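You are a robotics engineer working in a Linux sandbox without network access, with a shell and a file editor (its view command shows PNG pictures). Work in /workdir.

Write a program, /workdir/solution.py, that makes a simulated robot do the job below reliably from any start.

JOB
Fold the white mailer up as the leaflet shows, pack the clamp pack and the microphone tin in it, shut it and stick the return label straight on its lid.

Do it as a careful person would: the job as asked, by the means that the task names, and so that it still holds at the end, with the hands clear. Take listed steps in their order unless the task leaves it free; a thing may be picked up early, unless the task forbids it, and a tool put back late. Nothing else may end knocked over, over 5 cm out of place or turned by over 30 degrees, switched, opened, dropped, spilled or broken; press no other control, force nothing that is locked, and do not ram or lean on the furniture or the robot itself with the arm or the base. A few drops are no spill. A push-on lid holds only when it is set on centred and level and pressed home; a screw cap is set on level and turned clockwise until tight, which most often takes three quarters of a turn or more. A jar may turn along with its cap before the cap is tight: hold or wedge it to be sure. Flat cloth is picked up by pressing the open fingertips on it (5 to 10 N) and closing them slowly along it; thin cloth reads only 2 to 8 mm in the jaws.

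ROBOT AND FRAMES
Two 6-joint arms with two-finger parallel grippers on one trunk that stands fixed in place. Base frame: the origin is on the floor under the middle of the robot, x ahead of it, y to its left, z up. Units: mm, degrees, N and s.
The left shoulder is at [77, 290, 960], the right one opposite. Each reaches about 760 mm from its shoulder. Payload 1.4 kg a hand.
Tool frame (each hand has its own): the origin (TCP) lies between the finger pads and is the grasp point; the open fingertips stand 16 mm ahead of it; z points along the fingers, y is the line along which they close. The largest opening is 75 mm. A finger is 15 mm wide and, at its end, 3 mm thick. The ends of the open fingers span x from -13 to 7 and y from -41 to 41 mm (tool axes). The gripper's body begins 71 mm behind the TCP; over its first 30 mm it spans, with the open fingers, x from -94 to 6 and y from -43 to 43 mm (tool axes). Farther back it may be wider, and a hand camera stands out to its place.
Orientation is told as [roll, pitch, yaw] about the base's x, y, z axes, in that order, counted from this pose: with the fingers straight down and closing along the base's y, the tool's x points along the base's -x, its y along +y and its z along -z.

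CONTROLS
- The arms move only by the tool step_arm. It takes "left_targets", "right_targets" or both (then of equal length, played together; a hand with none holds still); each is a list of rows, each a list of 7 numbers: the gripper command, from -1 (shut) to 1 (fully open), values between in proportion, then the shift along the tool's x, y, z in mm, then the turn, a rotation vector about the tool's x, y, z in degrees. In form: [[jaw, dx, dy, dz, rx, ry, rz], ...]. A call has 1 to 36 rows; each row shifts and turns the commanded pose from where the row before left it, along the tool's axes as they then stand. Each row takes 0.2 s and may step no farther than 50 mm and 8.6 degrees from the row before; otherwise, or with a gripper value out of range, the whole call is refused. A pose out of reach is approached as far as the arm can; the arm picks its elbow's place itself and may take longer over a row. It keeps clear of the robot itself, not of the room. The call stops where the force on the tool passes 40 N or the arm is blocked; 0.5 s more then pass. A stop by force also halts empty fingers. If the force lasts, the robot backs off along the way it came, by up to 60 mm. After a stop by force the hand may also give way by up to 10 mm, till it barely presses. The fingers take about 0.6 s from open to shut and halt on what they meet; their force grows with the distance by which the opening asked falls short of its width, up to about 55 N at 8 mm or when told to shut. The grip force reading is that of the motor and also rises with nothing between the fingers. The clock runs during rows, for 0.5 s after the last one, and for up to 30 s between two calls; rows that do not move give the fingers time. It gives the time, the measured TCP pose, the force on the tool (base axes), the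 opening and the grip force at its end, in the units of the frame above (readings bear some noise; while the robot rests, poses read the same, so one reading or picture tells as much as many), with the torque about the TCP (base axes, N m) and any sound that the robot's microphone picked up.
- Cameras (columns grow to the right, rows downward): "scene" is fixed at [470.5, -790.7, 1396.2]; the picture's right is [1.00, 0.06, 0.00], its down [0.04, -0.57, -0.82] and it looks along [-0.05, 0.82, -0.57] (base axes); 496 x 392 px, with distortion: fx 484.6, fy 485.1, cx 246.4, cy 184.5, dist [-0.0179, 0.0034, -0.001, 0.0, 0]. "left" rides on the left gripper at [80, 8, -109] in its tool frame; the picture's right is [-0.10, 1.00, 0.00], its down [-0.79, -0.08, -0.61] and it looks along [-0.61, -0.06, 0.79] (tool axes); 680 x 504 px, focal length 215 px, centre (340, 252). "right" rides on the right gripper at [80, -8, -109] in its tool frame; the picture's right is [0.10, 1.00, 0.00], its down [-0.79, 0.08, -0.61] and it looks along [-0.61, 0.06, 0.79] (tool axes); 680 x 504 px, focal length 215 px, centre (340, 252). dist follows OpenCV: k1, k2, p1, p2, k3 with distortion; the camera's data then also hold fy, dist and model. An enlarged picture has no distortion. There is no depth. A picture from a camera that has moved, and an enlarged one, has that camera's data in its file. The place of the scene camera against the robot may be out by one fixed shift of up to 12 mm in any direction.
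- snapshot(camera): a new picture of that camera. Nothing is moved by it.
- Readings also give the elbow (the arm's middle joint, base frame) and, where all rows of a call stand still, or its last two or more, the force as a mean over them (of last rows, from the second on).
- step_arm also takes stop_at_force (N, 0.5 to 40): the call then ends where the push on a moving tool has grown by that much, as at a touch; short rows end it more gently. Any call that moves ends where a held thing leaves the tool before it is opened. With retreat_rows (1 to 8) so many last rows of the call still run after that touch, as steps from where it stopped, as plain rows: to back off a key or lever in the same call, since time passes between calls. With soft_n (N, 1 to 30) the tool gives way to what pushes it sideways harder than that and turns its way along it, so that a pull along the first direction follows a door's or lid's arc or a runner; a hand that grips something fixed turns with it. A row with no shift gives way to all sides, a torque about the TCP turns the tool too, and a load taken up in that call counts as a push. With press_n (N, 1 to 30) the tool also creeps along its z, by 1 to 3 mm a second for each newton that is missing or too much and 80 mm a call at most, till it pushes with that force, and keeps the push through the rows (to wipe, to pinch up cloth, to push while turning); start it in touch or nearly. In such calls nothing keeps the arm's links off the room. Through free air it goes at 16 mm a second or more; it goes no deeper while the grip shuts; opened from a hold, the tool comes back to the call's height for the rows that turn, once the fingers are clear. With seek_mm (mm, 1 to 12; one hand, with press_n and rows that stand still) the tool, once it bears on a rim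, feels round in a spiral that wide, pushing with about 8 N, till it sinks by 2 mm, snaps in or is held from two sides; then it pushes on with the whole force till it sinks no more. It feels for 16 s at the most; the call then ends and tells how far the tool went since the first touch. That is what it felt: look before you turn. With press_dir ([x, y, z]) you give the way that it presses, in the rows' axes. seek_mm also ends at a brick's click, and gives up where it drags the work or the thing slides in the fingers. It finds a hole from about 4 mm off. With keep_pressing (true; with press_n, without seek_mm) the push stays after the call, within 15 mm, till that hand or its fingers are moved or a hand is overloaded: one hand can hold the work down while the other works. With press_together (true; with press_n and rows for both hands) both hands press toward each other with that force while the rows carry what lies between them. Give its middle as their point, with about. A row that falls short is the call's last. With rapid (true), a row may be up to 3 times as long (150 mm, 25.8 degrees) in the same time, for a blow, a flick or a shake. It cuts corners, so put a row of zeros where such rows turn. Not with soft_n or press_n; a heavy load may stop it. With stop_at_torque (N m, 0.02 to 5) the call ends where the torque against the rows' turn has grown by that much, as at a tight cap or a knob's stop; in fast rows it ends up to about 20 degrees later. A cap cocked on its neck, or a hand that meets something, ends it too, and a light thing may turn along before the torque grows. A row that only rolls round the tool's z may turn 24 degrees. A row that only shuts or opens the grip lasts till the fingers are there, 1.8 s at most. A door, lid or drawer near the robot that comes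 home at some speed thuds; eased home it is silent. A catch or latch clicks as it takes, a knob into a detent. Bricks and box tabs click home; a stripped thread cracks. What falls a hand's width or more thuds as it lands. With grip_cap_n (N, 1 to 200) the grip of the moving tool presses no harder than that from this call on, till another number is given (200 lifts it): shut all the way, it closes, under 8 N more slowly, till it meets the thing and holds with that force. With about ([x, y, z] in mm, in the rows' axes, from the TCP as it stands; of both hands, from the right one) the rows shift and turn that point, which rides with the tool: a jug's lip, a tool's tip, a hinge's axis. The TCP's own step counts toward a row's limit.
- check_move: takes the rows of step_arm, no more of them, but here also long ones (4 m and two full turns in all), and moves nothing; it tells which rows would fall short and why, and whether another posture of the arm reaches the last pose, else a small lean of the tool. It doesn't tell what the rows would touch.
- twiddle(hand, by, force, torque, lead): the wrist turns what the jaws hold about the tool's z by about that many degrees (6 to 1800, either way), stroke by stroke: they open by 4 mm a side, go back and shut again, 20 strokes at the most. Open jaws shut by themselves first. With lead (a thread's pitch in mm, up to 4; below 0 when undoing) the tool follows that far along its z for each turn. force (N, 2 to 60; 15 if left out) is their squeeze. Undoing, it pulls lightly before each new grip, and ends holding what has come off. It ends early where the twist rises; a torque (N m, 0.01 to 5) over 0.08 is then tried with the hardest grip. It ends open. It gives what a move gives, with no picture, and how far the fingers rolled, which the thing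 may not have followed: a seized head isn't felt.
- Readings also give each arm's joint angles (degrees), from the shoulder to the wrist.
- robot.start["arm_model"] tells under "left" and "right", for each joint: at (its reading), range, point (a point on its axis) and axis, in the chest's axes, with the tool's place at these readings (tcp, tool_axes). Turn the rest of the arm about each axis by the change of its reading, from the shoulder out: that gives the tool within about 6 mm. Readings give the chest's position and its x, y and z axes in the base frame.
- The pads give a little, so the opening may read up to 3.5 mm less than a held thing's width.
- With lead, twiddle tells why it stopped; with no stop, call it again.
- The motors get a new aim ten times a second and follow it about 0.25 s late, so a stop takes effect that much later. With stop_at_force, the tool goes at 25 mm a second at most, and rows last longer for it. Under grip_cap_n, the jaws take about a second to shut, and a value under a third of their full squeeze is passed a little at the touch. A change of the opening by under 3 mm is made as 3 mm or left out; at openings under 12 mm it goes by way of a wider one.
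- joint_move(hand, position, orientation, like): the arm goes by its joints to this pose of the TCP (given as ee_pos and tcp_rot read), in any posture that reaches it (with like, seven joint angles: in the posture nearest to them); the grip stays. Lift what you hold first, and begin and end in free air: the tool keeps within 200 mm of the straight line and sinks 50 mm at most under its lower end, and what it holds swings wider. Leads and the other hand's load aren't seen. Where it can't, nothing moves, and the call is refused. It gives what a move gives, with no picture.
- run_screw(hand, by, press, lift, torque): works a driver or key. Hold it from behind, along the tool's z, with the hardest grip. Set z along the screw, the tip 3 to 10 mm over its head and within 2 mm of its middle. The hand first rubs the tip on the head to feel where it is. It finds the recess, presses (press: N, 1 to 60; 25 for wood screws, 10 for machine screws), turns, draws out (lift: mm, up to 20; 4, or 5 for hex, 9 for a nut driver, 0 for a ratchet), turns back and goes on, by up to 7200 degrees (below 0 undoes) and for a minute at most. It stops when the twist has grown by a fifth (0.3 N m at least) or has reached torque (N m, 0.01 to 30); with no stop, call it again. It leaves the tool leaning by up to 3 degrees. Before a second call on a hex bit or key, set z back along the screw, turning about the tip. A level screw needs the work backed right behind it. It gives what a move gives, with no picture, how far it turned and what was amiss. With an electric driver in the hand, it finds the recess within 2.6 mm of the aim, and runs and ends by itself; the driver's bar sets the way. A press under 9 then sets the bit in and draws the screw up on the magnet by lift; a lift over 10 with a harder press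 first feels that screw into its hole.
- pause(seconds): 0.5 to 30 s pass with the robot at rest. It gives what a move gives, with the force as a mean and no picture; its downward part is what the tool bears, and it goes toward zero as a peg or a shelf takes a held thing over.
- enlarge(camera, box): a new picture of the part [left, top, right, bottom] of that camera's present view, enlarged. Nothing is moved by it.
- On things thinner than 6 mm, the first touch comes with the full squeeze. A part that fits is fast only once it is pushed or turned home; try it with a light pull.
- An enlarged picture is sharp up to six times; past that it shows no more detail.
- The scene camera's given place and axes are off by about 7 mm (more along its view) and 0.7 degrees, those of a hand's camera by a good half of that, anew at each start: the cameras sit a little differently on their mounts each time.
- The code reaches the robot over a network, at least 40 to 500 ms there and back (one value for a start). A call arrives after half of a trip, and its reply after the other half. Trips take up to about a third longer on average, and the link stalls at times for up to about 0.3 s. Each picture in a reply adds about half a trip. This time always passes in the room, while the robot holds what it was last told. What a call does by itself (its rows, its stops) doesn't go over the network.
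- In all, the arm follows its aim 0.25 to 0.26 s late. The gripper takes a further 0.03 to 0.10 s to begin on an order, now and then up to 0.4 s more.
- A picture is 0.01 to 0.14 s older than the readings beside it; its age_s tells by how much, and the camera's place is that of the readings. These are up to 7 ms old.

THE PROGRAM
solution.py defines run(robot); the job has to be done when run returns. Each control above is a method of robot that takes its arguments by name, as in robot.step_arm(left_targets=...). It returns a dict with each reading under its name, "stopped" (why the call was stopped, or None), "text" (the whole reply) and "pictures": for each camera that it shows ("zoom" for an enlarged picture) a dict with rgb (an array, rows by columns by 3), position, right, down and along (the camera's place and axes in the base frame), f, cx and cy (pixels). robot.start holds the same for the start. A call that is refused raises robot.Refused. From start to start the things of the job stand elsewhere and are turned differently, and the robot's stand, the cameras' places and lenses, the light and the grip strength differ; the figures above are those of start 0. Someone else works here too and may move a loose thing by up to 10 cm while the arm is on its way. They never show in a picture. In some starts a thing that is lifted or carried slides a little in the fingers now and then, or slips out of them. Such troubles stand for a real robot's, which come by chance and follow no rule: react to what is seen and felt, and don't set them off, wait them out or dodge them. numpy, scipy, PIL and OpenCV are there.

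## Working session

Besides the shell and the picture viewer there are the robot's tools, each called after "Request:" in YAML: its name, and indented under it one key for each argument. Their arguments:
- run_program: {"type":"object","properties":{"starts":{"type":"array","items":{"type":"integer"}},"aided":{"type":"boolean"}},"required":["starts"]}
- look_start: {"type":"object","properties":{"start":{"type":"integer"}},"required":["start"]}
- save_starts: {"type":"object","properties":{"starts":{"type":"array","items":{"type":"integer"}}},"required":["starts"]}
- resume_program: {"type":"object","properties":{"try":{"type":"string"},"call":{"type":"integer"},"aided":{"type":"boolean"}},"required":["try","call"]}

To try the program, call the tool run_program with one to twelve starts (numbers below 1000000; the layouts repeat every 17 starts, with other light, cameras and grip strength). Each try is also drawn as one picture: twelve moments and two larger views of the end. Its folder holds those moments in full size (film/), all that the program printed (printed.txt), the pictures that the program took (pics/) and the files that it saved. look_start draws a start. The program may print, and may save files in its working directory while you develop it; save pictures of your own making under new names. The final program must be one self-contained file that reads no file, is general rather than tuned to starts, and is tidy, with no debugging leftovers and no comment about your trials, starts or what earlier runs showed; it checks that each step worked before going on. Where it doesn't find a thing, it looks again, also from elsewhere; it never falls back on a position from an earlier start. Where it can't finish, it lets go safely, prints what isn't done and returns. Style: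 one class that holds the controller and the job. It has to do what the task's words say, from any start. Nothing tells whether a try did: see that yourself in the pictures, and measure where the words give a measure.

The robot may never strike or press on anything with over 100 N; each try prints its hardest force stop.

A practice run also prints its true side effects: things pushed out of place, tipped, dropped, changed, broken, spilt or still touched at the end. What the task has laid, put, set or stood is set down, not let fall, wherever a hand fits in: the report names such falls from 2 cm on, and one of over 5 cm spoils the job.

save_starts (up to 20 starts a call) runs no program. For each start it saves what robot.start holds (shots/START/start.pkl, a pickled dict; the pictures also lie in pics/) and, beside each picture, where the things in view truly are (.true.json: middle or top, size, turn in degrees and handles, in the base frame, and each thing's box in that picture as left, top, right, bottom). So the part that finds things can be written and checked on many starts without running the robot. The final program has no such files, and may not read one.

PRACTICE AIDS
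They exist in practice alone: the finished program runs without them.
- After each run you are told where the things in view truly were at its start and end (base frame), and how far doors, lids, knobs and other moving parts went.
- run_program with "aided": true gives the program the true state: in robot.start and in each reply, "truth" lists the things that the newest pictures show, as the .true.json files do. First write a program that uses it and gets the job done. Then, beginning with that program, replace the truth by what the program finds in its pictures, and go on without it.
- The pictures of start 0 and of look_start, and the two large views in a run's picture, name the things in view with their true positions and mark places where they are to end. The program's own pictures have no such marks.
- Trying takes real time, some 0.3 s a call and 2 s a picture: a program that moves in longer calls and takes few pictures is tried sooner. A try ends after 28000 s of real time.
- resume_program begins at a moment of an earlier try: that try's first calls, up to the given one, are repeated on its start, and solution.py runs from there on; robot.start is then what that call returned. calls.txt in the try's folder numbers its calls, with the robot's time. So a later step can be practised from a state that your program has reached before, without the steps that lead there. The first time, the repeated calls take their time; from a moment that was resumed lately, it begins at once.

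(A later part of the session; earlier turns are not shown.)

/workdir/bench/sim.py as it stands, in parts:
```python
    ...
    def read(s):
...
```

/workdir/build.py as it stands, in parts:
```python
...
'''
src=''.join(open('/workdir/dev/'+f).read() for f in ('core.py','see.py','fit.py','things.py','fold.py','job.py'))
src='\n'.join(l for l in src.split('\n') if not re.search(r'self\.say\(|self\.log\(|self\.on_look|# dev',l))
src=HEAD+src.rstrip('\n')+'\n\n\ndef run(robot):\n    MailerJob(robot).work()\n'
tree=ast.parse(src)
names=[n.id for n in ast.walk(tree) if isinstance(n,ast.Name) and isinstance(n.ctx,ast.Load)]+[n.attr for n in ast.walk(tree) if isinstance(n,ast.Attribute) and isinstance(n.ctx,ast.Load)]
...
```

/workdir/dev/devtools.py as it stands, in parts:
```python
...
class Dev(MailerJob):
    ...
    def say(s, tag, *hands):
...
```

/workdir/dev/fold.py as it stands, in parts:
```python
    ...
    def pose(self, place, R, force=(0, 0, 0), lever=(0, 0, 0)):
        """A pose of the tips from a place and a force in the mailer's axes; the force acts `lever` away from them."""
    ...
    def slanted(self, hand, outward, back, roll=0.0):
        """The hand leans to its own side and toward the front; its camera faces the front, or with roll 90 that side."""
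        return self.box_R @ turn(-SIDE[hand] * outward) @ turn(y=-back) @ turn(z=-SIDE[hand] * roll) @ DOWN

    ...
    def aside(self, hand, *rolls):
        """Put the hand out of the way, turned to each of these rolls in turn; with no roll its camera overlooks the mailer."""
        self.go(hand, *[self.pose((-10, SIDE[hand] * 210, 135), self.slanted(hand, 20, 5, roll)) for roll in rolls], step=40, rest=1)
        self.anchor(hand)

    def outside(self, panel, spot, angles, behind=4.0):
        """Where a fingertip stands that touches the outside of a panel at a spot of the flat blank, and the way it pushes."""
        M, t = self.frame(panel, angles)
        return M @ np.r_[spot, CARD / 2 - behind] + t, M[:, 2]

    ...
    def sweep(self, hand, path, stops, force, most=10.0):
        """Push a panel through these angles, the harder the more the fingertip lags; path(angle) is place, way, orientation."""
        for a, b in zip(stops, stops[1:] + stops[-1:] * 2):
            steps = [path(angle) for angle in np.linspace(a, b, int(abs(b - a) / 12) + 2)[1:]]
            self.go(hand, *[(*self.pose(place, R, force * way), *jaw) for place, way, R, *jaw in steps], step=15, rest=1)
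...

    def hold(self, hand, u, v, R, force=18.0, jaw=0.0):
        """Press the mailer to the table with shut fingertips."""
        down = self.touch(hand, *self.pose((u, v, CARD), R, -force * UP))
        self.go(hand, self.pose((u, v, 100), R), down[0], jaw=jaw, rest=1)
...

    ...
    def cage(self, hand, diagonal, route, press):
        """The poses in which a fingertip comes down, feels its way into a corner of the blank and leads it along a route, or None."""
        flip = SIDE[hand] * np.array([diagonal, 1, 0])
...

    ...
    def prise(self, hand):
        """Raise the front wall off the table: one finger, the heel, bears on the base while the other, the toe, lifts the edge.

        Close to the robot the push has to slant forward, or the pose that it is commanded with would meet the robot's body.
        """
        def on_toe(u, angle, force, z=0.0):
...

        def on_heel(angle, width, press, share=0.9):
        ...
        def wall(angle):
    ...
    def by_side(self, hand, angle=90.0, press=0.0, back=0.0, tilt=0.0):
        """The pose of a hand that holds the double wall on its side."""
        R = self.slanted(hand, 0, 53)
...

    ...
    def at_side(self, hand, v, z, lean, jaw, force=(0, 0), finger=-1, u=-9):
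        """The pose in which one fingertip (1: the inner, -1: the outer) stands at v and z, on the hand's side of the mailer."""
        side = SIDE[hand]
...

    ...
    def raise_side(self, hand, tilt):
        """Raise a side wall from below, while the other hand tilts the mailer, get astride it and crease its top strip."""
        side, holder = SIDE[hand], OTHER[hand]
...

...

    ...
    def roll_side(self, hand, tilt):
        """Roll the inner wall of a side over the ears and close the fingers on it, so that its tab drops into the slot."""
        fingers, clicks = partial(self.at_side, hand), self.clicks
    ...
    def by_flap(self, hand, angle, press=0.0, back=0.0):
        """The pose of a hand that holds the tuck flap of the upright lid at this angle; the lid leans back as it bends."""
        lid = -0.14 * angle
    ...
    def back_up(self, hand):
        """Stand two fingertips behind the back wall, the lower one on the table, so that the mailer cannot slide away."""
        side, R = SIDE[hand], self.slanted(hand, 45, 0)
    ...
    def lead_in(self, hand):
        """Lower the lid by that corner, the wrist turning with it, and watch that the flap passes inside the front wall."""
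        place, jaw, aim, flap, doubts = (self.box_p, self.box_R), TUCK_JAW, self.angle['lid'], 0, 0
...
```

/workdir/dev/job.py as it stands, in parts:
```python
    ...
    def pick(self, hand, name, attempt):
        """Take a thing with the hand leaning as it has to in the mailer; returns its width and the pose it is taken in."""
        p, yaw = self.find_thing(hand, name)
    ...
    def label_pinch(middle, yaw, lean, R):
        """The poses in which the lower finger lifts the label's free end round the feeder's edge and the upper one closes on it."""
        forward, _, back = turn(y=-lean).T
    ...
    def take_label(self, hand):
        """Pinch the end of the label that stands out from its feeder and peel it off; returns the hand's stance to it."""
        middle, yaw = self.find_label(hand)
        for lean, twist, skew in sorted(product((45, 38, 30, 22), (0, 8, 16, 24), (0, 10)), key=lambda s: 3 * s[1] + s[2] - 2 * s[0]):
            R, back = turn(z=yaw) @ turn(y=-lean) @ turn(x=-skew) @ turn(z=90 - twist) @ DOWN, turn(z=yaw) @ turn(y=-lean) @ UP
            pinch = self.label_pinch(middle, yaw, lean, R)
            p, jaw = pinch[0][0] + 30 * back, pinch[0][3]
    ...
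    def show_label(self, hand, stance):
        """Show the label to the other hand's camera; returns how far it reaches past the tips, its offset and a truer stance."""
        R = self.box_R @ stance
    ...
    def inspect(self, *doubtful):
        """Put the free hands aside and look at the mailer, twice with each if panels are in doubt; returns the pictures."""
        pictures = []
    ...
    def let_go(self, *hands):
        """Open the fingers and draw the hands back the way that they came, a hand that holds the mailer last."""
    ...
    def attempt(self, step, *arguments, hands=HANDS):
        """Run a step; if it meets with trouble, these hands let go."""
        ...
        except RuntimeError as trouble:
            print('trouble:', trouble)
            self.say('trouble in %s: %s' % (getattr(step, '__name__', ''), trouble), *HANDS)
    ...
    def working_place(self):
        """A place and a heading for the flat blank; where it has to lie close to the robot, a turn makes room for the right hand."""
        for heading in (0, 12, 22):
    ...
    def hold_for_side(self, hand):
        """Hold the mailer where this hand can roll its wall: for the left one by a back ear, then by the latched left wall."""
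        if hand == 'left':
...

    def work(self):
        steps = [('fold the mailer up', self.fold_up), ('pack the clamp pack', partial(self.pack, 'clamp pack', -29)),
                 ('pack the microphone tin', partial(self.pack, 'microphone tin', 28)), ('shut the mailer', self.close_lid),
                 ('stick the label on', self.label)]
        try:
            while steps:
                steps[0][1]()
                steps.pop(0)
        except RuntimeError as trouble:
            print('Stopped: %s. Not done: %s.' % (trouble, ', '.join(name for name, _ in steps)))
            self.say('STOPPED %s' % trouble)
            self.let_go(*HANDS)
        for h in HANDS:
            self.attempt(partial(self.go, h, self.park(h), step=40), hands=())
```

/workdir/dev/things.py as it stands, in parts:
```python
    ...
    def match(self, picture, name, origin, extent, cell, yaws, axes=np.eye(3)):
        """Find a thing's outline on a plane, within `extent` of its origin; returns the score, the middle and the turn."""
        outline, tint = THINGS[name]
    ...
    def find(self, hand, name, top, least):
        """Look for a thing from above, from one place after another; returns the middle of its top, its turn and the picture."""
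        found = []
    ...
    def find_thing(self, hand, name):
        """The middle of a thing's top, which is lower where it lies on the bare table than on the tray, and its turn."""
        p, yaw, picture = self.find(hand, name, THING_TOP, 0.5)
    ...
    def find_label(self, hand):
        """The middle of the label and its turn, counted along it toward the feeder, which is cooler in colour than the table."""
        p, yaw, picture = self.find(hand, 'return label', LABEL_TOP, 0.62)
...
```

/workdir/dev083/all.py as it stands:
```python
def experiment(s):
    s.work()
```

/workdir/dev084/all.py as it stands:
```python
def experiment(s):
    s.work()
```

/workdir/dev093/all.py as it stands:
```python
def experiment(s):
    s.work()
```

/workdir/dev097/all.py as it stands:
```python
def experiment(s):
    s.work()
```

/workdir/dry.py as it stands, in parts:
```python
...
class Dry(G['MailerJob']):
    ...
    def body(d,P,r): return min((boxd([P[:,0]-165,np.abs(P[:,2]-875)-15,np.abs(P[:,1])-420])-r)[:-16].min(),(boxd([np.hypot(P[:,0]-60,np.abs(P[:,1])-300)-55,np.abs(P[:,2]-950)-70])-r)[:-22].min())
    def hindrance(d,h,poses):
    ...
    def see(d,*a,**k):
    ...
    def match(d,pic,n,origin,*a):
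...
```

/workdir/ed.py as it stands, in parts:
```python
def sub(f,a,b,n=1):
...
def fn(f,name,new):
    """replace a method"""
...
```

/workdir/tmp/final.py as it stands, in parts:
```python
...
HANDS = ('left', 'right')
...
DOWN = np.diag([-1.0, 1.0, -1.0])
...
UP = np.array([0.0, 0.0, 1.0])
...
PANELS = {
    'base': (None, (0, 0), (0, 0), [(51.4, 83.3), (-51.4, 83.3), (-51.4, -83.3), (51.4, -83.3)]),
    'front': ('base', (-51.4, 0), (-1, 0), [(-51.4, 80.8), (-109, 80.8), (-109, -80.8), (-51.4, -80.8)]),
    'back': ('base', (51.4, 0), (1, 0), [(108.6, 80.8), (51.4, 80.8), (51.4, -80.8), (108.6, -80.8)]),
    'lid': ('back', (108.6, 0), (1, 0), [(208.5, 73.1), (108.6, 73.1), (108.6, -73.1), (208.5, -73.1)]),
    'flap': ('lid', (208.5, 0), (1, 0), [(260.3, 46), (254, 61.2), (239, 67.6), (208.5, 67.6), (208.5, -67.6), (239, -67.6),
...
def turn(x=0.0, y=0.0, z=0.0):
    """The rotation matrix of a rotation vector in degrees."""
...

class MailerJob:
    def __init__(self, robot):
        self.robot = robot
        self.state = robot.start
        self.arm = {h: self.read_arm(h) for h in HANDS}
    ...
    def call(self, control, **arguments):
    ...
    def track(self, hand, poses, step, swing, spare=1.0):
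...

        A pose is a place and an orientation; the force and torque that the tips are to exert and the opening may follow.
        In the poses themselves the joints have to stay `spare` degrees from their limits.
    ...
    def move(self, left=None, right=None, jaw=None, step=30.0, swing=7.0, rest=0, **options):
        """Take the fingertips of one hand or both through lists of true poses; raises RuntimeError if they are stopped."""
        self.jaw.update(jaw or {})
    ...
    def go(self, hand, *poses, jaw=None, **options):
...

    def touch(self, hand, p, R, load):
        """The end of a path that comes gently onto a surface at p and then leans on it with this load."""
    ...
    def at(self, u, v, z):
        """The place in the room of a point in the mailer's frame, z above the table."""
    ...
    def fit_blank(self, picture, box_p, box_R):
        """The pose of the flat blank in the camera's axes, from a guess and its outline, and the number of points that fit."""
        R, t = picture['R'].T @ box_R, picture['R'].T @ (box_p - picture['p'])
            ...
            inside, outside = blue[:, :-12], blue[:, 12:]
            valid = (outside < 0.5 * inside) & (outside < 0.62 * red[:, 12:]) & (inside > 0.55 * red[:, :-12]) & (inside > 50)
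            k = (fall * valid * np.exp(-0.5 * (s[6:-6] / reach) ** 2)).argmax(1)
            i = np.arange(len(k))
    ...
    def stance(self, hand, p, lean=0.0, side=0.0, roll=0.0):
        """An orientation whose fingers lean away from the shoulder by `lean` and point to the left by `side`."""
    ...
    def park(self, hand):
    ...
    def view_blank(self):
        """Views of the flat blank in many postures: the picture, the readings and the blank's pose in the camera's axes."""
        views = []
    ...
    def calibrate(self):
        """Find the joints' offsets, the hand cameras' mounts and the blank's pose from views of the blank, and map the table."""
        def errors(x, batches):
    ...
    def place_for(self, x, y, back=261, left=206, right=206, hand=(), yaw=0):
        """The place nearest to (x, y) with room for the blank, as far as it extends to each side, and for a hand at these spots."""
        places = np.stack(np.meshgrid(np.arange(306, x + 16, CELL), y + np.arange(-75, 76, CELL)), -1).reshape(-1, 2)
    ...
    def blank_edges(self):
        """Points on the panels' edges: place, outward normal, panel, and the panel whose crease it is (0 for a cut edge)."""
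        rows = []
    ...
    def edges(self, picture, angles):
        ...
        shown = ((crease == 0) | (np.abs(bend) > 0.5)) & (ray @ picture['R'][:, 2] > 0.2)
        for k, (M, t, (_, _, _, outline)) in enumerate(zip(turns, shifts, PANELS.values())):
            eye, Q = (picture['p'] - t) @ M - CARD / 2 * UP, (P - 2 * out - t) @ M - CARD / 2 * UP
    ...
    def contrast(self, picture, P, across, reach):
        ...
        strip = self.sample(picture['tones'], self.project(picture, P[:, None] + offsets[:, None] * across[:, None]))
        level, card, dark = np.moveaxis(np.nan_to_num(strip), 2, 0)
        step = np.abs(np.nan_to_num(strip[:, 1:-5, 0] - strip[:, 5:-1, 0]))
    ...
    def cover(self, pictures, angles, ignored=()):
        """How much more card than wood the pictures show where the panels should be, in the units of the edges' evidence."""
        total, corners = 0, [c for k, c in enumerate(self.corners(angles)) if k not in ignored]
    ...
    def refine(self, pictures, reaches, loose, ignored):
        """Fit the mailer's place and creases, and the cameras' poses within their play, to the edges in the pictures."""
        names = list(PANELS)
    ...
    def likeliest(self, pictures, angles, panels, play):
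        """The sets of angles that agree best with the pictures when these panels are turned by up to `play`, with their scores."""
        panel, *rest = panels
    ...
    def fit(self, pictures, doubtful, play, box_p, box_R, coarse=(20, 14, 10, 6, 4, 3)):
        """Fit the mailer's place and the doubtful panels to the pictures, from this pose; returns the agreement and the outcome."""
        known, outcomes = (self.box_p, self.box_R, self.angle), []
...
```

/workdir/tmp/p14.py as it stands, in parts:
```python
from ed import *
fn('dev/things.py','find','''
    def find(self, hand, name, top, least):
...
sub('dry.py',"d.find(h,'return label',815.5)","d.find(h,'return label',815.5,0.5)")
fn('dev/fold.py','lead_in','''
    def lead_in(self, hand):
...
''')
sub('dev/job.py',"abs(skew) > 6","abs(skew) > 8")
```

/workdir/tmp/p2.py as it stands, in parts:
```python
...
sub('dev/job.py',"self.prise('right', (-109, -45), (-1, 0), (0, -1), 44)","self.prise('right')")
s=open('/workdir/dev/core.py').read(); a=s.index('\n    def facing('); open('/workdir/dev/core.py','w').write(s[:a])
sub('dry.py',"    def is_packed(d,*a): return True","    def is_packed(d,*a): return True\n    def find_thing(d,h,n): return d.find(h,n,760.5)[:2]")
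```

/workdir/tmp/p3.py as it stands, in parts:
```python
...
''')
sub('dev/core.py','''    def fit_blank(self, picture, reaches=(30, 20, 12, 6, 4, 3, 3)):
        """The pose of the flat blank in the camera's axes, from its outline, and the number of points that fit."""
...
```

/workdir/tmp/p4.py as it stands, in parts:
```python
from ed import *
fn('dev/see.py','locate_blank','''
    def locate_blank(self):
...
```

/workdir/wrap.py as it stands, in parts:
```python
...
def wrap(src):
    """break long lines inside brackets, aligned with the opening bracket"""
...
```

```bash
cd /workdir; cat > tmp/p15.py <<'EOF'
import re
F=['/workdir/dev/'+f for f in ('core.py','see.py','fit.py','things.py','fold.py','job.py')]
S={f:open(f).read() for f in F}
def r(a,b):
    n=sum(s.count(a) for s in S.values()); assert n==1,(a,n)
    for f in S: S[f]=S[f].replace(a,b)
r("A pose is a place and an orientation; the force and torque that the tips are to exert and the opening may follow.","A pose is a place and an orientation; the force and torque to be exerted and the opening may follow.")
r("Take the fingertips of one hand or both through lists of true poses; raises RuntimeError if they are stopped.","Take the fingertips of one hand or both through lists of true poses; raises RuntimeError at a stop.")
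r("The pose of the flat blank in the camera's axes, from a guess and its outline, and the number of points that fit.","The flat blank's pose in the camera's axes, fitted from a guess, and how many outline points agree.")
r("""            valid = (outside < 0.5 * inside) & (outside < 0.62 * red[:, 12:]) & (inside > 0.55 * red[:, :-12]) & (inside > 50)
""","""            on_wood = (outside < 0.5 * inside) & (outside < 0.62 * red[:, 12:])
            valid = on_wood & (inside > 0.55 * red[:, :-12]) & (inside > 50)
""")
r("Views of the flat blank in many postures: the picture, the readings and the blank's pose in the camera's axes.","Views of the flat blank in many postures: the picture, the readings and its pose in the camera's axes.")
r("Find the joints' offsets, the hand cameras' mounts and the blank's pose from views of the blank, and map the table.","Find the joints' offsets, the cameras' mounts and the blank's pose from views of it, and map the table.")
r("The place nearest to (x, y) with room for the blank, as far as it extends to each side, and for a hand at these spots.","The place nearest to (x, y) with room for the mailer, as far as it extends, and for the spots of a hand.")
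r("Points on the panels' edges: place, outward normal, panel, and the panel whose crease it is (0 for a cut edge).","Points on the panels' edges: place, outward normal, panel, and whose crease it is (0 for a cut edge).")
r("How much more card than wood the pictures show where the panels should be, in the units of the edges' evidence.","How much more card than wood the pictures show where the panels should be, scaled like `agreement`.")
r("Fit the mailer's place and creases, and the cameras' poses within their play, to the edges in the pictures.","Fit the mailer's place and creases, and the cameras' poses within their play, to the edges seen.")
r("The sets of angles that agree best with the pictures when these panels are turned by up to `play`, with their scores.","The scores and sets of angles that agree best with the pictures when these panels turn by up to `play`.")
r("Fit the mailer's place and the doubtful panels to the pictures, from this pose; returns the agreement and the outcome.","Fit the mailer's place and the doubtful panels from this pose; returns the agreement and the outcome.")
r("Find a thing's outline on a plane, within `extent` of its origin; returns the score, the middle and the turn.","Find a thing's outline on a plane, within `extent` of its origin; returns score, middle and turn.")
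r("Look for a thing from above, from one place after another; returns the middle of its top, its turn and the picture.","Look for a thing from one place after another; returns the middle of its top, its turn and the picture.")
r("The middle of a thing's top, which is lower where it lies on the bare table than on the tray, and its turn.","The middle of a thing's top, which is lower on the bare table than on the tray, and its turn.")
r("The middle of the label and its turn, counted along it toward the feeder, which is cooler in colour than the table.","The middle of the label and its turn, counted toward the feeder, whose colour is cooler than the table's.")
r("The hand leans to its own side and toward the front; its camera faces the front, or with roll 90 that side.","The hand leans to its side and toward the front; its camera faces the front, or with roll 90 that side.")
r("Put the hand out of the way, turned to each of these rolls in turn; with no roll its camera overlooks the mailer.","Put the hand out of the way, at each of these rolls in turn; at roll 0 its camera overlooks the mailer.")
r("Where a fingertip stands that touches the outside of a panel at a spot of the flat blank, and the way it pushes.","Where a fingertip touches a panel's outside, at a spot of the flat blank, and the way that it pushes.")
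r("Push a panel through these angles, the harder the more the fingertip lags; path(angle) is place, way, orientation.","Push a panel through these angles, the harder the more the tip lags; path(angle): place, way, orientation.")
r("The poses in which a fingertip comes down, feels its way into a corner of the blank and leads it along a route, or None.","The poses in which a fingertip feels its way into a corner of the blank and leads it on a route, or None.")
r("Raise the front wall off the table: one finger, the heel, bears on the base while the other, the toe, lifts the edge.","Raise the front wall: one finger, the heel, bears on the base while the other, the toe, lifts the edge.")
r("Close to the robot the push has to slant forward, or the pose that it is commanded with would meet the robot's body.","Close to the robot the push has to slant forward, or its commanded pose would meet the robot's body.")
r("The pose in which one fingertip (1: the inner, -1: the outer) stands at v and z, on the hand's side of the mailer.","The pose in which a fingertip (1: inner, -1: outer) stands at v and z, on the hand's side of the mailer.")
r("Raise a side wall from below, while the other hand tilts the mailer, get astride it and crease its top strip.","Raise a side wall from below, while the other hand tilts the mailer, and crease its top strip.")
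r("Roll the inner wall of a side over the ears and close the fingers on it, so that its tab drops into the slot.","Roll an inner wall over the ears and close the fingers on it, so that its tab drops into the slot.")
r("The pose of a hand that holds the tuck flap of the upright lid at this angle; the lid leans back as it bends.","The pose of a hand that holds the tuck flap at this angle; the upright lid leans back as it bends.")
r("Stand two fingertips behind the back wall, the lower one on the table, so that the mailer cannot slide away.","Stand two fingertips behind the back wall, the lower one on the table, so that the mailer cannot slide.")
r("Lower the lid by that corner, the wrist turning with it, and watch that the flap passes inside the front wall.","Lower the lid by the pinched corner, and watch that the flap passes inside the front wall.")
r("Take a thing with the hand leaning as it has to in the mailer; returns its width and the pose it is taken in.","Take a thing with the hand leaning as it has to in the mailer; returns its width and the hand's pose.")
r("The poses in which the lower finger lifts the label's free end round the feeder's edge and the upper one closes on it.","The poses in which the lower finger bends the label's free end up and the upper one closes on it.")
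r("Pinch the end of the label that stands out from its feeder and peel it off; returns the hand's stance to it.","Pinch the end of the label that stands out from its feeder and peel it off; returns the hand's stance.")
r("""            R, back = turn(z=yaw) @ turn(y=-lean) @ turn(x=-skew) @ turn(z=90 - twist) @ DOWN, turn(z=yaw) @ turn(y=-lean) @ UP
""","""            leaning = turn(z=yaw) @ turn(y=-lean)
            R, back = leaning @ turn(x=-skew) @ turn(z=90 - twist) @ DOWN, leaning @ UP
""")
r("Show the label to the other hand's camera; returns how far it reaches past the tips, its offset and a truer stance.","Show the label to the other camera; returns its length past the tips, its offset and a truer stance.")
r("Put the free hands aside and look at the mailer, twice with each if panels are in doubt; returns the pictures.","Look at the mailer with the free hands, twice with each if panels are in doubt; returns the pictures.")
r("A place and a heading for the flat blank; where it has to lie close to the robot, a turn makes room for the right hand.","A place and a heading for the flat blank; close to the robot, a turn makes room for the right hand.")
r("Hold the mailer where this hand can roll its wall: for the left one by a back ear, then by the latched left wall.","Hold the mailer so that this hand can roll its wall: first by a back ear, then by the latched left wall.")
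r("for k, (M, t, (_, _, _, outline)) in enumerate(zip(turns, shifts, PANELS.values())):","for M, t, (_, _, _, outline) in zip(turns, shifts, PANELS.values()):")
r("level, card, dark = np.moveaxis(np.nan_to_num(strip), 2, 0)","_, card, dark = np.moveaxis(np.nan_to_num(strip), 2, 0)")
r("def touch(self, hand, p, R, load):","def touch(self, p, R, load):")
for f in S: S[f]=re.sub(r"self\.touch\((hand|h|other), ","self.touch(",S[f])
r('"""The pose of a hand that holds the double wall on its side."""','"""The pose of a hand that holds the double wall on its side, which stands square whatever the angle."""')
r("print('trouble:', trouble)","print('Trying again, since %s.' % trouble)")
for f in S: open(f,'w').write(S[f])
EOF
python3 tmp/p15.py; grep -n "self.touch(" dev/{core,see,fit,things,fold,job}.py | grep -v 'self.touch(\*\|self.touch(p' ; python3 - <<'EOF'
s=open('/workdir/build.py').read()
s=s.replace("tree=ast.parse(src)","from wrap import wrap\nflat=src; src,rest=wrap(src); assert ast.dump(ast.parse(flat))==ast.dump(ast.parse(src)); print(*rest,sep='\\n')\ntree=ast.parse(src)")
open('/workdir/build.py','w').write(s)
EOF
python3 build.py tmp/final.py; sed -n 1,85p tmp/final.py
```

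```text
unused angle in by_side
1807 lines; over 120: 0 over 130: 0 max 120
"""Fold the white mailer, pack the clamp pack and the microphone tin in it, shut it and stick the return label on.

The hands are first gauged against the flat blank, whose outline is known from the leaflet. From then on a model of
the mailer (its place and the angle of each crease) is fitted to the hand cameras' pictures after every step, and a
step is repeated till the pictures show it done. Card springs back, so most creases are bent well past square.
"""
import re
from contextlib import suppress
from functools import partial
from itertools import islice, product
from operator import itemgetter

import numpy as np
import cv2
from scipy.ndimage import distance_transform_edt
from scipy.optimize import least_squares
from scipy.spatial.transform import Rotation

HANDS = ('left', 'right')
SIDE = {'left': 1, 'right': -1}
OTHER = {'left': 'right', 'right': 'left'}
JOINTS = [0, 1, 3, 4, 5, 6]
DOWN = np.diag([-1.0, 1.0, -1.0])
TIP = np.array([1.0, 0.0, 16.0])
STIFFNESS = np.array([80.0, 80.0, 80.0, 10.0, 10.0, 10.0])
TABLE = 740.0
CARD = 3.0
OPEN = 75.0
LID_TOP = 58.0
TRAY = 4.0
THING_TOP = 760.5
LABEL_TOP = 815.5
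PACKING_LEAN = 29.0
TUCK_JAW = 38.0
TUCK_BEND = 110.0
HALF_OUTLINE = [(260.3, 0), (260.3, 46), (258.8, 53.5), (254, 61.2), (246.5, 66.1), (239, 67.6), (210, 67.6),
                (209.5, 73.1),
                (202.5, 73.2), (185.5, 120.4), (154.2, 120.4), (141.4, 112.6), (130.8, 104.6), (122.1, 96.1),
                (116, 87.3),
                (113, 80.2), (107, 81.3), (105.6, 102.7), (91.3, 127.6), (59.2, 127.7), (55, 123.6), (53.3, 123.6),
                (53.3, 141.4),
                (49.1, 141.8), (45.9, 202.5), (10.3, 202.5), (7.8, 205.6), (-7.8, 205.6), (-10.3, 202.5),
                (-45.9, 202.5),
                (-49.1, 141.8), (-53.3, 141.4), (-53.3, 123.6), (-55, 123.6), (-59.2, 127.7), (-91.3, 127.6),
                (-105.6, 102.7),
                (-107, 81.3), (-109, 80.8), (-109, 11), (-103.4, 9.4), (-99.4, 5.4), (-98, 0)]
OUTLINE = np.array(HALF_OUTLINE + [(u, -v) for u, v in HALF_OUTLINE[-2:0:-1]])

UP = np.array([0.0, 0.0, 1.0])
CELL = 3.0
MAP = np.stack(np.meshgrid(np.arange(60, 820, CELL), np.arange(-570, 571, CELL), TABLE, indexing='ij'), -1)[:, :, 0]

# The panels of the blank, lying flat: u runs from the front wall to the lid and v to the left.
# name: (the panel that it hangs on, a point of its crease, the way it extends from there, its outline)
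PANELS = {
    'base': (None, (0, 0), (0, 0), [(51.4, 83.3), (-51.4, 83.3), (-51.4, -83.3), (51.4, -83.3)]),
    'front': ('base', (-51.4, 0), (-1, 0), [(-51.4, 80.8), (-109, 80.8), (-109, -80.8), (-51.4, -80.8)]),
    'back': ('base', (51.4, 0), (1, 0), [(108.6, 80.8), (51.4, 80.8), (51.4, -80.8), (108.6, -80.8)]),
    'lid': ('back', (108.6, 0), (1, 0), [(208.5, 73.1), (108.6, 73.1), (108.6, -73.1), (208.5, -73.1)]),
    'flap': ('lid', (208.5, 0), (1, 0),
             [(260.3, 46), (254, 61.2), (239, 67.6), (208.5, 67.6), (208.5, -67.6), (239, -67.6),
                                         (254, -61.2), (260.3, -46)])}
for hand, side in SIDE.items():
    for name, parent, crease, outline in (
            ('front ear', 'front', 80,
             [(-55, 80), (-55, 124), (-59.2, 127.7), (-91.3, 127.6), (-105.6, 102.7), (-107, 80)]),
            ('back ear', 'back', 80, [(107, 80), (105.6, 102.7), (91.3, 127.6), (59.2, 127.7), (55, 124), (55, 80)]),
            ('outer', 'base', 83.3, [(53.3, 83.3), (53.3, 140.3), (-53.3, 140.3), (-53.3, 83.3)]),
            ('top', hand + ' outer', 140.3, [(49.1, 140.3), (49.1, 147.1), (-49.1, 147.1), (-49.1, 140.3)]),
            ('inner', hand + ' top', 147.1, [(49, 147.1), (45.9, 202.5), (-45.9, 202.5), (-49, 147.1)]),
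            ('wing', 'lid', 71.7,
             [(203, 71.7), (185.5, 120.4), (154.2, 120.4), (130.8, 104.6), (116, 87.3), (110, 71.7)])):
        PANELS[hand + ' ' + name] = (parent, (0, side * crease), (0, side), [(u, side * v) for u, v in outline][::side])

# name: (its outline from above, the weights of red, green and blue that bring it out)
RECTANGLE = np.array([(1, 1), (-1, 1), (-1, -1), (1, -1)]) / 2
THINGS = {'clamp pack': (RECTANGLE * (56, 40), (1.6, 0, -1.6)),
          'microphone tin': (24 * np.array([(np.cos(a), np.sin(a)) for a in np.radians(range(0, 360, 10))]),
                             (-5, 3, 2)),
          'return label': (RECTANGLE * (85, 60), (0, 0, 1.1))}


def turn(x=0.0, y=0.0, z=0.0):
    """The rotation matrix of a rotation vector in degrees."""
    return Rotation.from_rotvec([x, y, z], degrees=True).as_matrix()
```

```bash
cd /workdir; cat > tmp/p16.py <<'EOF'
s=open('/workdir/dev/core.py').read()
a=s.index("HANDS = ('left'"); b=s.index("def turn(x=0.0")
new='''HANDS = ('left', 'right')
SIDE = {'left': 1, 'right': -1}
OTHER = {'left': 'right', 'right': 'left'}
UP = np.array([0.0, 0.0, 1.0])

# The robot
JOINTS = [0, 1, 3, 4, 5, 6]  # the readings that belong to real joints
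STIFFNESS = np.array([80.0, 80.0, 80.0, 10.0, 10.0, 10.0])  # of the joints, in N m per radian
DOWN = np.diag([-1.0, 1.0, -1.0])  # the tool's axes with the fingers straight down
TIP = np.array([1.0, 0.0, 16.0])  # the point between the fingertips, in the tool's frame
OPEN = 75.0

# The table, and a map of it in square cells
TABLE = 740.0
TRAY = 4.0
CELL = 3.0
MAP = np.stack(np.meshgrid(np.arange(60, 820, CELL), np.arange(-570, 571, CELL), TABLE, indexing='ij'), -1)[:, :, 0]

# The mailer, in a frame in the middle of its base: u runs from the front wall to the lid and v to the left
CARD = 3.0
LID_TOP = 58.0
TUCK_JAW = 38.0  # the opening with which the corner between lid and tuck flap is pinched
TUCK_BEND = 110.0  # the angle at which the tuck flap passes inside the front wall
HALF_OUTLINE = [
    (260.3, 0), (260.3, 46), (258.8, 53.5), (254, 61.2), (246.5, 66.1), (239, 67.6), (210, 67.6), (209.5, 73.1),
    (202.5, 73.2), (185.5, 120.4), (154.2, 120.4), (141.4, 112.6), (130.8, 104.6), (122.1, 96.1), (116, 87.3),
    (113, 80.2), (107, 81.3), (105.6, 102.7), (91.3, 127.6), (59.2, 127.7), (55, 123.6), (53.3, 123.6), (53.3, 141.4),
    (49.1, 141.8), (45.9, 202.5), (10.3, 202.5), (7.8, 205.6), (-7.8, 205.6), (-10.3, 202.5), (-45.9, 202.5),
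    (-49.1, 141.8), (-53.3, 141.4), (-53.3, 123.6), (-55, 123.6), (-59.2, 127.7), (-91.3, 127.6), (-105.6, 102.7),
    (-107, 81.3), (-109, 80.8), (-109, 11), (-103.4, 9.4), (-99.4, 5.4), (-98, 0)]
OUTLINE = np.array(HALF_OUTLINE + [(u, -v) for u, v in HALF_OUTLINE[-2:0:-1]])

# The panels of the flat blank: the panel that each hangs on, a point of its crease, the way it extends, its outline
PANELS = {
    'base': (None, (0, 0), (0, 0), [(51.4, 83.3), (-51.4, 83.3), (-51.4, -83.3), (51.4, -83.3)]),
    'front': ('base', (-51.4, 0), (-1, 0), [(-51.4, 80.8), (-109, 80.8), (-109, -80.8), (-51.4, -80.8)]),
    'back': ('base', (51.4, 0), (1, 0), [(108.6, 80.8), (51.4, 80.8), (51.4, -80.8), (108.6, -80.8)]),
    'lid': ('back', (108.6, 0), (1, 0), [(208.5, 73.1), (108.6, 73.1), (108.6, -73.1), (208.5, -73.1)]),
    'flap': ('lid', (208.5, 0), (1, 0), [(260.3, 46), (254, 61.2), (239, 67.6), (208.5, 67.6),
                                         (208.5, -67.6), (239, -67.6), (254, -61.2), (260.3, -46)])}
PANELS.update({
    hand + ' ' + name: (parent, (0, side * crease), (0, side), [(u, side * v) for u, v in outline][::side])
    for hand, side in SIDE.items() for name, parent, crease, outline in (
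        ('front ear', 'front', 80, [(-55, 80), (-55, 124), (-59.2, 127.7), (-91.3, 127.6), (-105.6, 102.7), (-107, 80)]),
        ('back ear', 'back', 80, [(107, 80), (105.6, 102.7), (91.3, 127.6), (59.2, 127.7), (55, 124), (55, 80)]),
        ('outer', 'base', 83.3, [(53.3, 83.3), (53.3, 140.3), (-53.3, 140.3), (-53.3, 83.3)]),
        ('top', hand + ' outer', 140.3, [(49.1, 140.3), (49.1, 147.1), (-49.1, 147.1), (-49.1, 140.3)]),
        ('inner', hand + ' top', 147.1, [(49, 147.1), (45.9, 202.5), (-45.9, 202.5), (-49, 147.1)]),
        ('wing', 'lid', 71.7, [(203, 71.7), (185.5, 120.4), (154.2, 120.4), (130.8, 104.6), (116, 87.3), (110, 71.7)]))})

# The things: the outline of each from above, and the weights of red, green and blue that bring it out
SQUARE = np.array([(1, 1), (-1, 1), (-1, -1), (1, -1)]) / 2
CIRCLE = np.array([(np.cos(a), np.sin(a)) for a in np.radians(range(0, 360, 10))]) / 2
THINGS = {'clamp pack': (SQUARE * (56, 40), (1.6, 0, -1.6)),
          'microphone tin': (CIRCLE * 48, (-5, 3, 2)),
          'return label': (SQUARE * (85, 60), (0, 0, 1.1))}
THING_TOP = 760.5  # on the tray
LABEL_TOP = 815.5  # on its feeder
PACKING_LEAN = 29.0  # the lean with which a hand fits between the front wall and the upright lid


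'''
new=new.replace("        ('front ear', 'front', 80, [(-55, 80), (-55, 124), (-59.2, 127.7), (-91.3, 127.6), (-105.6, 102.7), (-107, 80)]),","        ('front ear', 'front', 80,\n         [(-55, 80), (-55, 124), (-59.2, 127.7), (-91.3, 127.6), (-105.6, 102.7), (-107, 80)]),")
new=new.replace("        ('wing', 'lid', 71.7, [(203","        ('wing', 'lid', 71.7,\n         [(203")
old={}; exec(s[:b],old); t=s[:a]+new+s[b:]; n={}; exec(t[:t.index("def turn(x=0.0")],n)
import numpy as np
assert old['PANELS']==n['PANELS'] and list(old['PANELS'])==list(n['PANELS']) and all(np.allclose(old['THINGS'][k][0],n['THINGS'][k][0]) for k in n['THINGS']) and (old['OUTLINE']==n['OUTLINE']).all()
open('/workdir/dev/core.py','w').write(t)
from ed import *
sub('dev/core.py',"class MailerJob:\n","class MailerJob:\n    \"\"\"The controller of both arms, what it knows of the mailer, and the steps of the job.\"\"\"\n\n")
fn('dev/job.py','work','''
    def work(self):
        steps = [('fold the mailer up', self.fold_up),
                 ('pack the clamp pack', partial(self.pack, 'clamp pack', -29)),
                 ('pack the microphone tin', partial(self.pack, 'microphone tin', 28)),
                 ('shut the mailer', self.close_lid),
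                 ('stick the label on', self.label)]
        try:
            while steps:
                steps[0][1]()
                steps.pop(0)
        except (RuntimeError, ValueError, LookupError, cv2.error) as trouble:
            print('Stopped: %s. Not done: %s.' % (trouble, ', '.join(name for name, _ in steps)))
            self.say('STOPPED %r' % trouble)
            self.let_go(*HANDS)
        for h in HANDS:
            with suppress(RuntimeError):
                self.go(h, self.park(h), step=40)
''')
EOF
PYTHONPATH=. python3 tmp/p16.py; python3 build.py tmp/final.py; python3 - <<'EOF'
import re,difflib
src=''.join(open('/workdir/dev/'+f).read() for f in ('core.py','see.py','fit.py','things.py','fold.py','job.py')).split('\n')
F=open('/workdir/tmp/final.py').read().split('\n'); S=set(src)
# show wrapped lines whose next line was an existing continuation (possibly ragged)
for i,l in enumerate(F[8:-4],8):
    if l not in S and F[i+1] in S and F[i-1] not in S and len(F[i+1])-len(F[i+1].lstrip())>len(F[i-1])-len(F[i-1].lstrip())+4: print('\n'.join(F[i-1:i+2]),'\n')
    elif l not in S and F[i-1] not in S and len(l)-len(l.lstrip())>66: print('\n'.join(F[i-1:i+1]),'\n')
EOF
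```

```text
unused angle in by_side
1807 lines; over 120: 0 over 130: 0 max 120
    'flap': ('lid', (208.5, 0), (1, 0),
             [(260.3, 46), (254, 61.2), (239, 67.6), (208.5, 67.6), (208.5, -67.6), (239, -67.6),
                                         (254, -61.2), (260.3, -46)])} 

                                       orientation=Rotation.from_matrix(R @ DOWN).as_euler('xyz',
                                                                                           degrees=True).tolist()) 

        return ([(p - d * way, R) for d in (14, 9, 6, 4, 2, 0)]
                + [(p, R, load * f / np.linalg.norm(load[:3])) for f in (1, 2, 3, 3)]
                + [(p, R, load)]) 

        _, parts, sizes, _ = cv2.connectedComponentsWithStats(cv2.morphologyEx(free, cv2.MORPH_OPEN,
                                                                               np.ones((19, 19), np.uint8))) 

        routes = [[(self.box_p + [x, y, 0] * (target - self.box_p), turn(z=yaw - w * swing))
                   for x, y, w in s + s * (1 - s) * haste]
                  for haste in product((0, 1, -1), repeat=3)] 

        P, out = np.einsum('nij,nj->ni', turns[panel], flat) + shifts[panel], np.einsum('nij,nj->ni',
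                                                                                        turns[panel], normal) 

        score, p, _ = max((self.match(picture, name, self.at(0, 0, 20), 60, 1.5, range(0, 180, 6))
                           for picture in pictures),
                          key=lambda found: found[0]) 

            poses = [(p + UP, self.stance(hand, p, lean, 0, roll),
                      press * np.r_[0.55 * unit(p - last - 1e-3 * UP)[:2], -1])
                     for p, last in zip(places, places[:1] + places)] 

            if not self.hindrance(hand, [on_toe(-116, -8, -4 * UP)]) and not self.hindrance(hand, [on_heel(tilt + 1,
                                                                                                           66, 28)]): 

        self.go(hand, *self.touch(*on_toe(-116, -8, -4 * UP))[1:], on_toe(-107, -8, (1, 0, -4)),
                on_toe(-107, -3, (1, 0, -6)),
                on_heel(-2.3, OPEN, press, 0.2), step=5) 

        stances = {'front': ([12, 25, 36, 36, 32], [self.roomy(9, 18), self.roomy(9, 14), 8, -5, -18],
                             [95, 85, 35, 0, 0]),
                   'back': ([33, 33, 34, 34, 25], [3, 3, 3, 6, 10], [0, 0, 0, 0, 0])}[end] 

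        self.move(**{holder: [by(holder, 85, 7)],
                     hand: [finger(*((175, 28) if tilt < 15 else (140, 56)), 50, 0, (-0.5, 0.5))]},
                  step=8, swing=4, rest=1) 

                ready = self.attempt(self.hold_for_side, hand) and self.attempt(self.roll_side, hand, tilt,
                                                                                hands=[hand]) 
Traceback (most recent call last):
  File "/workdir/tmp/p16.py", line 67, in <module>
    old={}; exec(s[:b],old); t=s[:a]+new+s[b:]; n={}; exec(t[:t.index("def turn(x=0.0")],n)
            ~~~~^^^^^^^^^^^
  File "<string>", line 8, in <module>
ModuleNotFoundError: No module named 'cv2'
```

```bash
cd /workdir; PYTHONPATH=.:$PYTHONPATH python3 tmp/p16.py; cat > tmp/p17.py <<'EOF'
from ed import *
sub('dev/core.py',"""            with suppress(RuntimeError):
                self.state = self.call('joint_move', hand=hand, position=p.tolist(), like=list(self.state[hand + '_joint angles']),
                                       orientation=Rotation.from_matrix(R @ DOWN).as_euler('xyz', degrees=True).tolist())
""","""            angles = Rotation.from_matrix(R @ DOWN).as_euler('xyz', degrees=True)
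            with suppress(RuntimeError):
                self.state = self.call('joint_move', hand=hand, position=p.tolist(), orientation=angles.tolist(),
                                       like=list(self.state[hand + '_joint angles']))
""")
sub('dev/see.py',"""        _, parts, sizes, _ = cv2.connectedComponentsWithStats(cv2.morphologyEx(free, cv2.MORPH_OPEN, np.ones((19, 19), np.uint8)))
""","""        free = cv2.morphologyEx(free, cv2.MORPH_OPEN, np.ones((19, 19), np.uint8))
        _, parts, sizes, _ = cv2.connectedComponentsWithStats(free)
""")
sub('dev/fit.py',"""        P, out = np.einsum('nij,nj->ni', turns[panel], flat) + shifts[panel], np.einsum('nij,nj->ni', turns[panel], normal)
""","""        P = np.einsum('nij,nj->ni', turns[panel], flat) + shifts[panel]
        out = np.einsum('nij,nj->ni', turns[panel], normal)
""")
sub('dev/things.py',"""        score, p, _ = max((self.match(picture, name, self.at(0, 0, 20), 60, 1.5, range(0, 180, 6)) for picture in pictures),
                          key=lambda found: found[0])
""","""        found = [self.match(picture, name, self.at(0, 0, 20), 60, 1.5, range(0, 180, 6)) for picture in pictures]
        score, p, _ = max(found, key=itemgetter(0))
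""")
sub('dev/fold.py',"""            if not self.hindrance(hand, [on_toe(-116, -8, -4 * UP)]) and not self.hindrance(hand, [on_heel(tilt + 1, 66, 28)]):
""","""            if not any(self.hindrance(hand, [pose]) for pose in (on_toe(-116, -8, -4 * UP), on_heel(tilt + 1, 66, 28))):
""")
sub('dev/fold.py',"""        self.go(hand, *self.touch(*on_toe(-116, -8, -4 * UP))[1:], on_toe(-107, -8, (1, 0, -4)), on_toe(-107, -3, (1, 0, -6)),
                on_heel(-2.3, OPEN, press, 0.2), step=5)
""","""        self.go(hand, *self.touch(*on_toe(-116, -8, -4 * UP))[1:], on_toe(-107, -8, (1, 0, -4)),
                on_toe(-107, -3, (1, 0, -6)), on_heel(-2.3, OPEN, press, 0.2), step=5)
""")
sub('dev/job.py',"""                ready = self.attempt(self.hold_for_side, hand) and self.attempt(self.roll_side, hand, tilt, hands=[hand])
""","""                ready = self.attempt(self.hold_for_side, hand)
                ready = ready and self.attempt(self.roll_side, hand, tilt, hands=[hand])
""")
EOF
PYTHONPATH=. python3 tmp/p17.py; python3 build.py tmp/final.py; python3 - <<'EOF'
src=''.join(open('/workdir/dev/'+f).read() for f in ('core.py','see.py','fit.py','things.py','fold.py','job.py')).split('\n')
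F=open('/workdir/tmp/final.py').read().split('\n'); S=set(src)
for i,l in enumerate(F[8:-4],8):
    if l not in S and F[i-1] not in S and len(l)-len(l.lstrip())>48: print('\n'.join(F[i-1:i+1]))
EOF
timeout 500 python3 dry.py 3 -8 2>&1 | tail -5
```

```text
unused angle in by_side
1806 lines; over 120: 0 over 130: 0 max 120
            self.state = self.call('step_arm', **{h + '_targets': r[:np.searchsorted(index, done)]
                                                  for h, r in rows.items()}, **options)
        return min(routes, key=lambda route: sum(np.maximum(8 - self.room_at(p[:2] + rim @ R[:2, :2].T), 0).max() ** 2
                                                 for p, R in route))
                score, middle, skew = self.match(picture, 'return label', p + 30 * axes[:, 0], 25, 1,
                                                 range(-25, 26), axes)
                ready = holder in self.grips or self.attempt(self.steady, holder, self.by_front,
                                                             self.place_for(384, 0, 100, 100))
3 <module> target (array([378.,  -8., 740.]), 0) from [450. -71. 740.] 17.0
3 fold_up    diagonal 1 1 1
3 <module> target (array([378.,  -8., 740.]), 0) from [378.  -8. 740.] 0.0
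fold_up raise_front:1033 rarm 3:-9
```

```bash
cd /workdir; python3 mk.py dev/all.py
```

```text
(no output)
```

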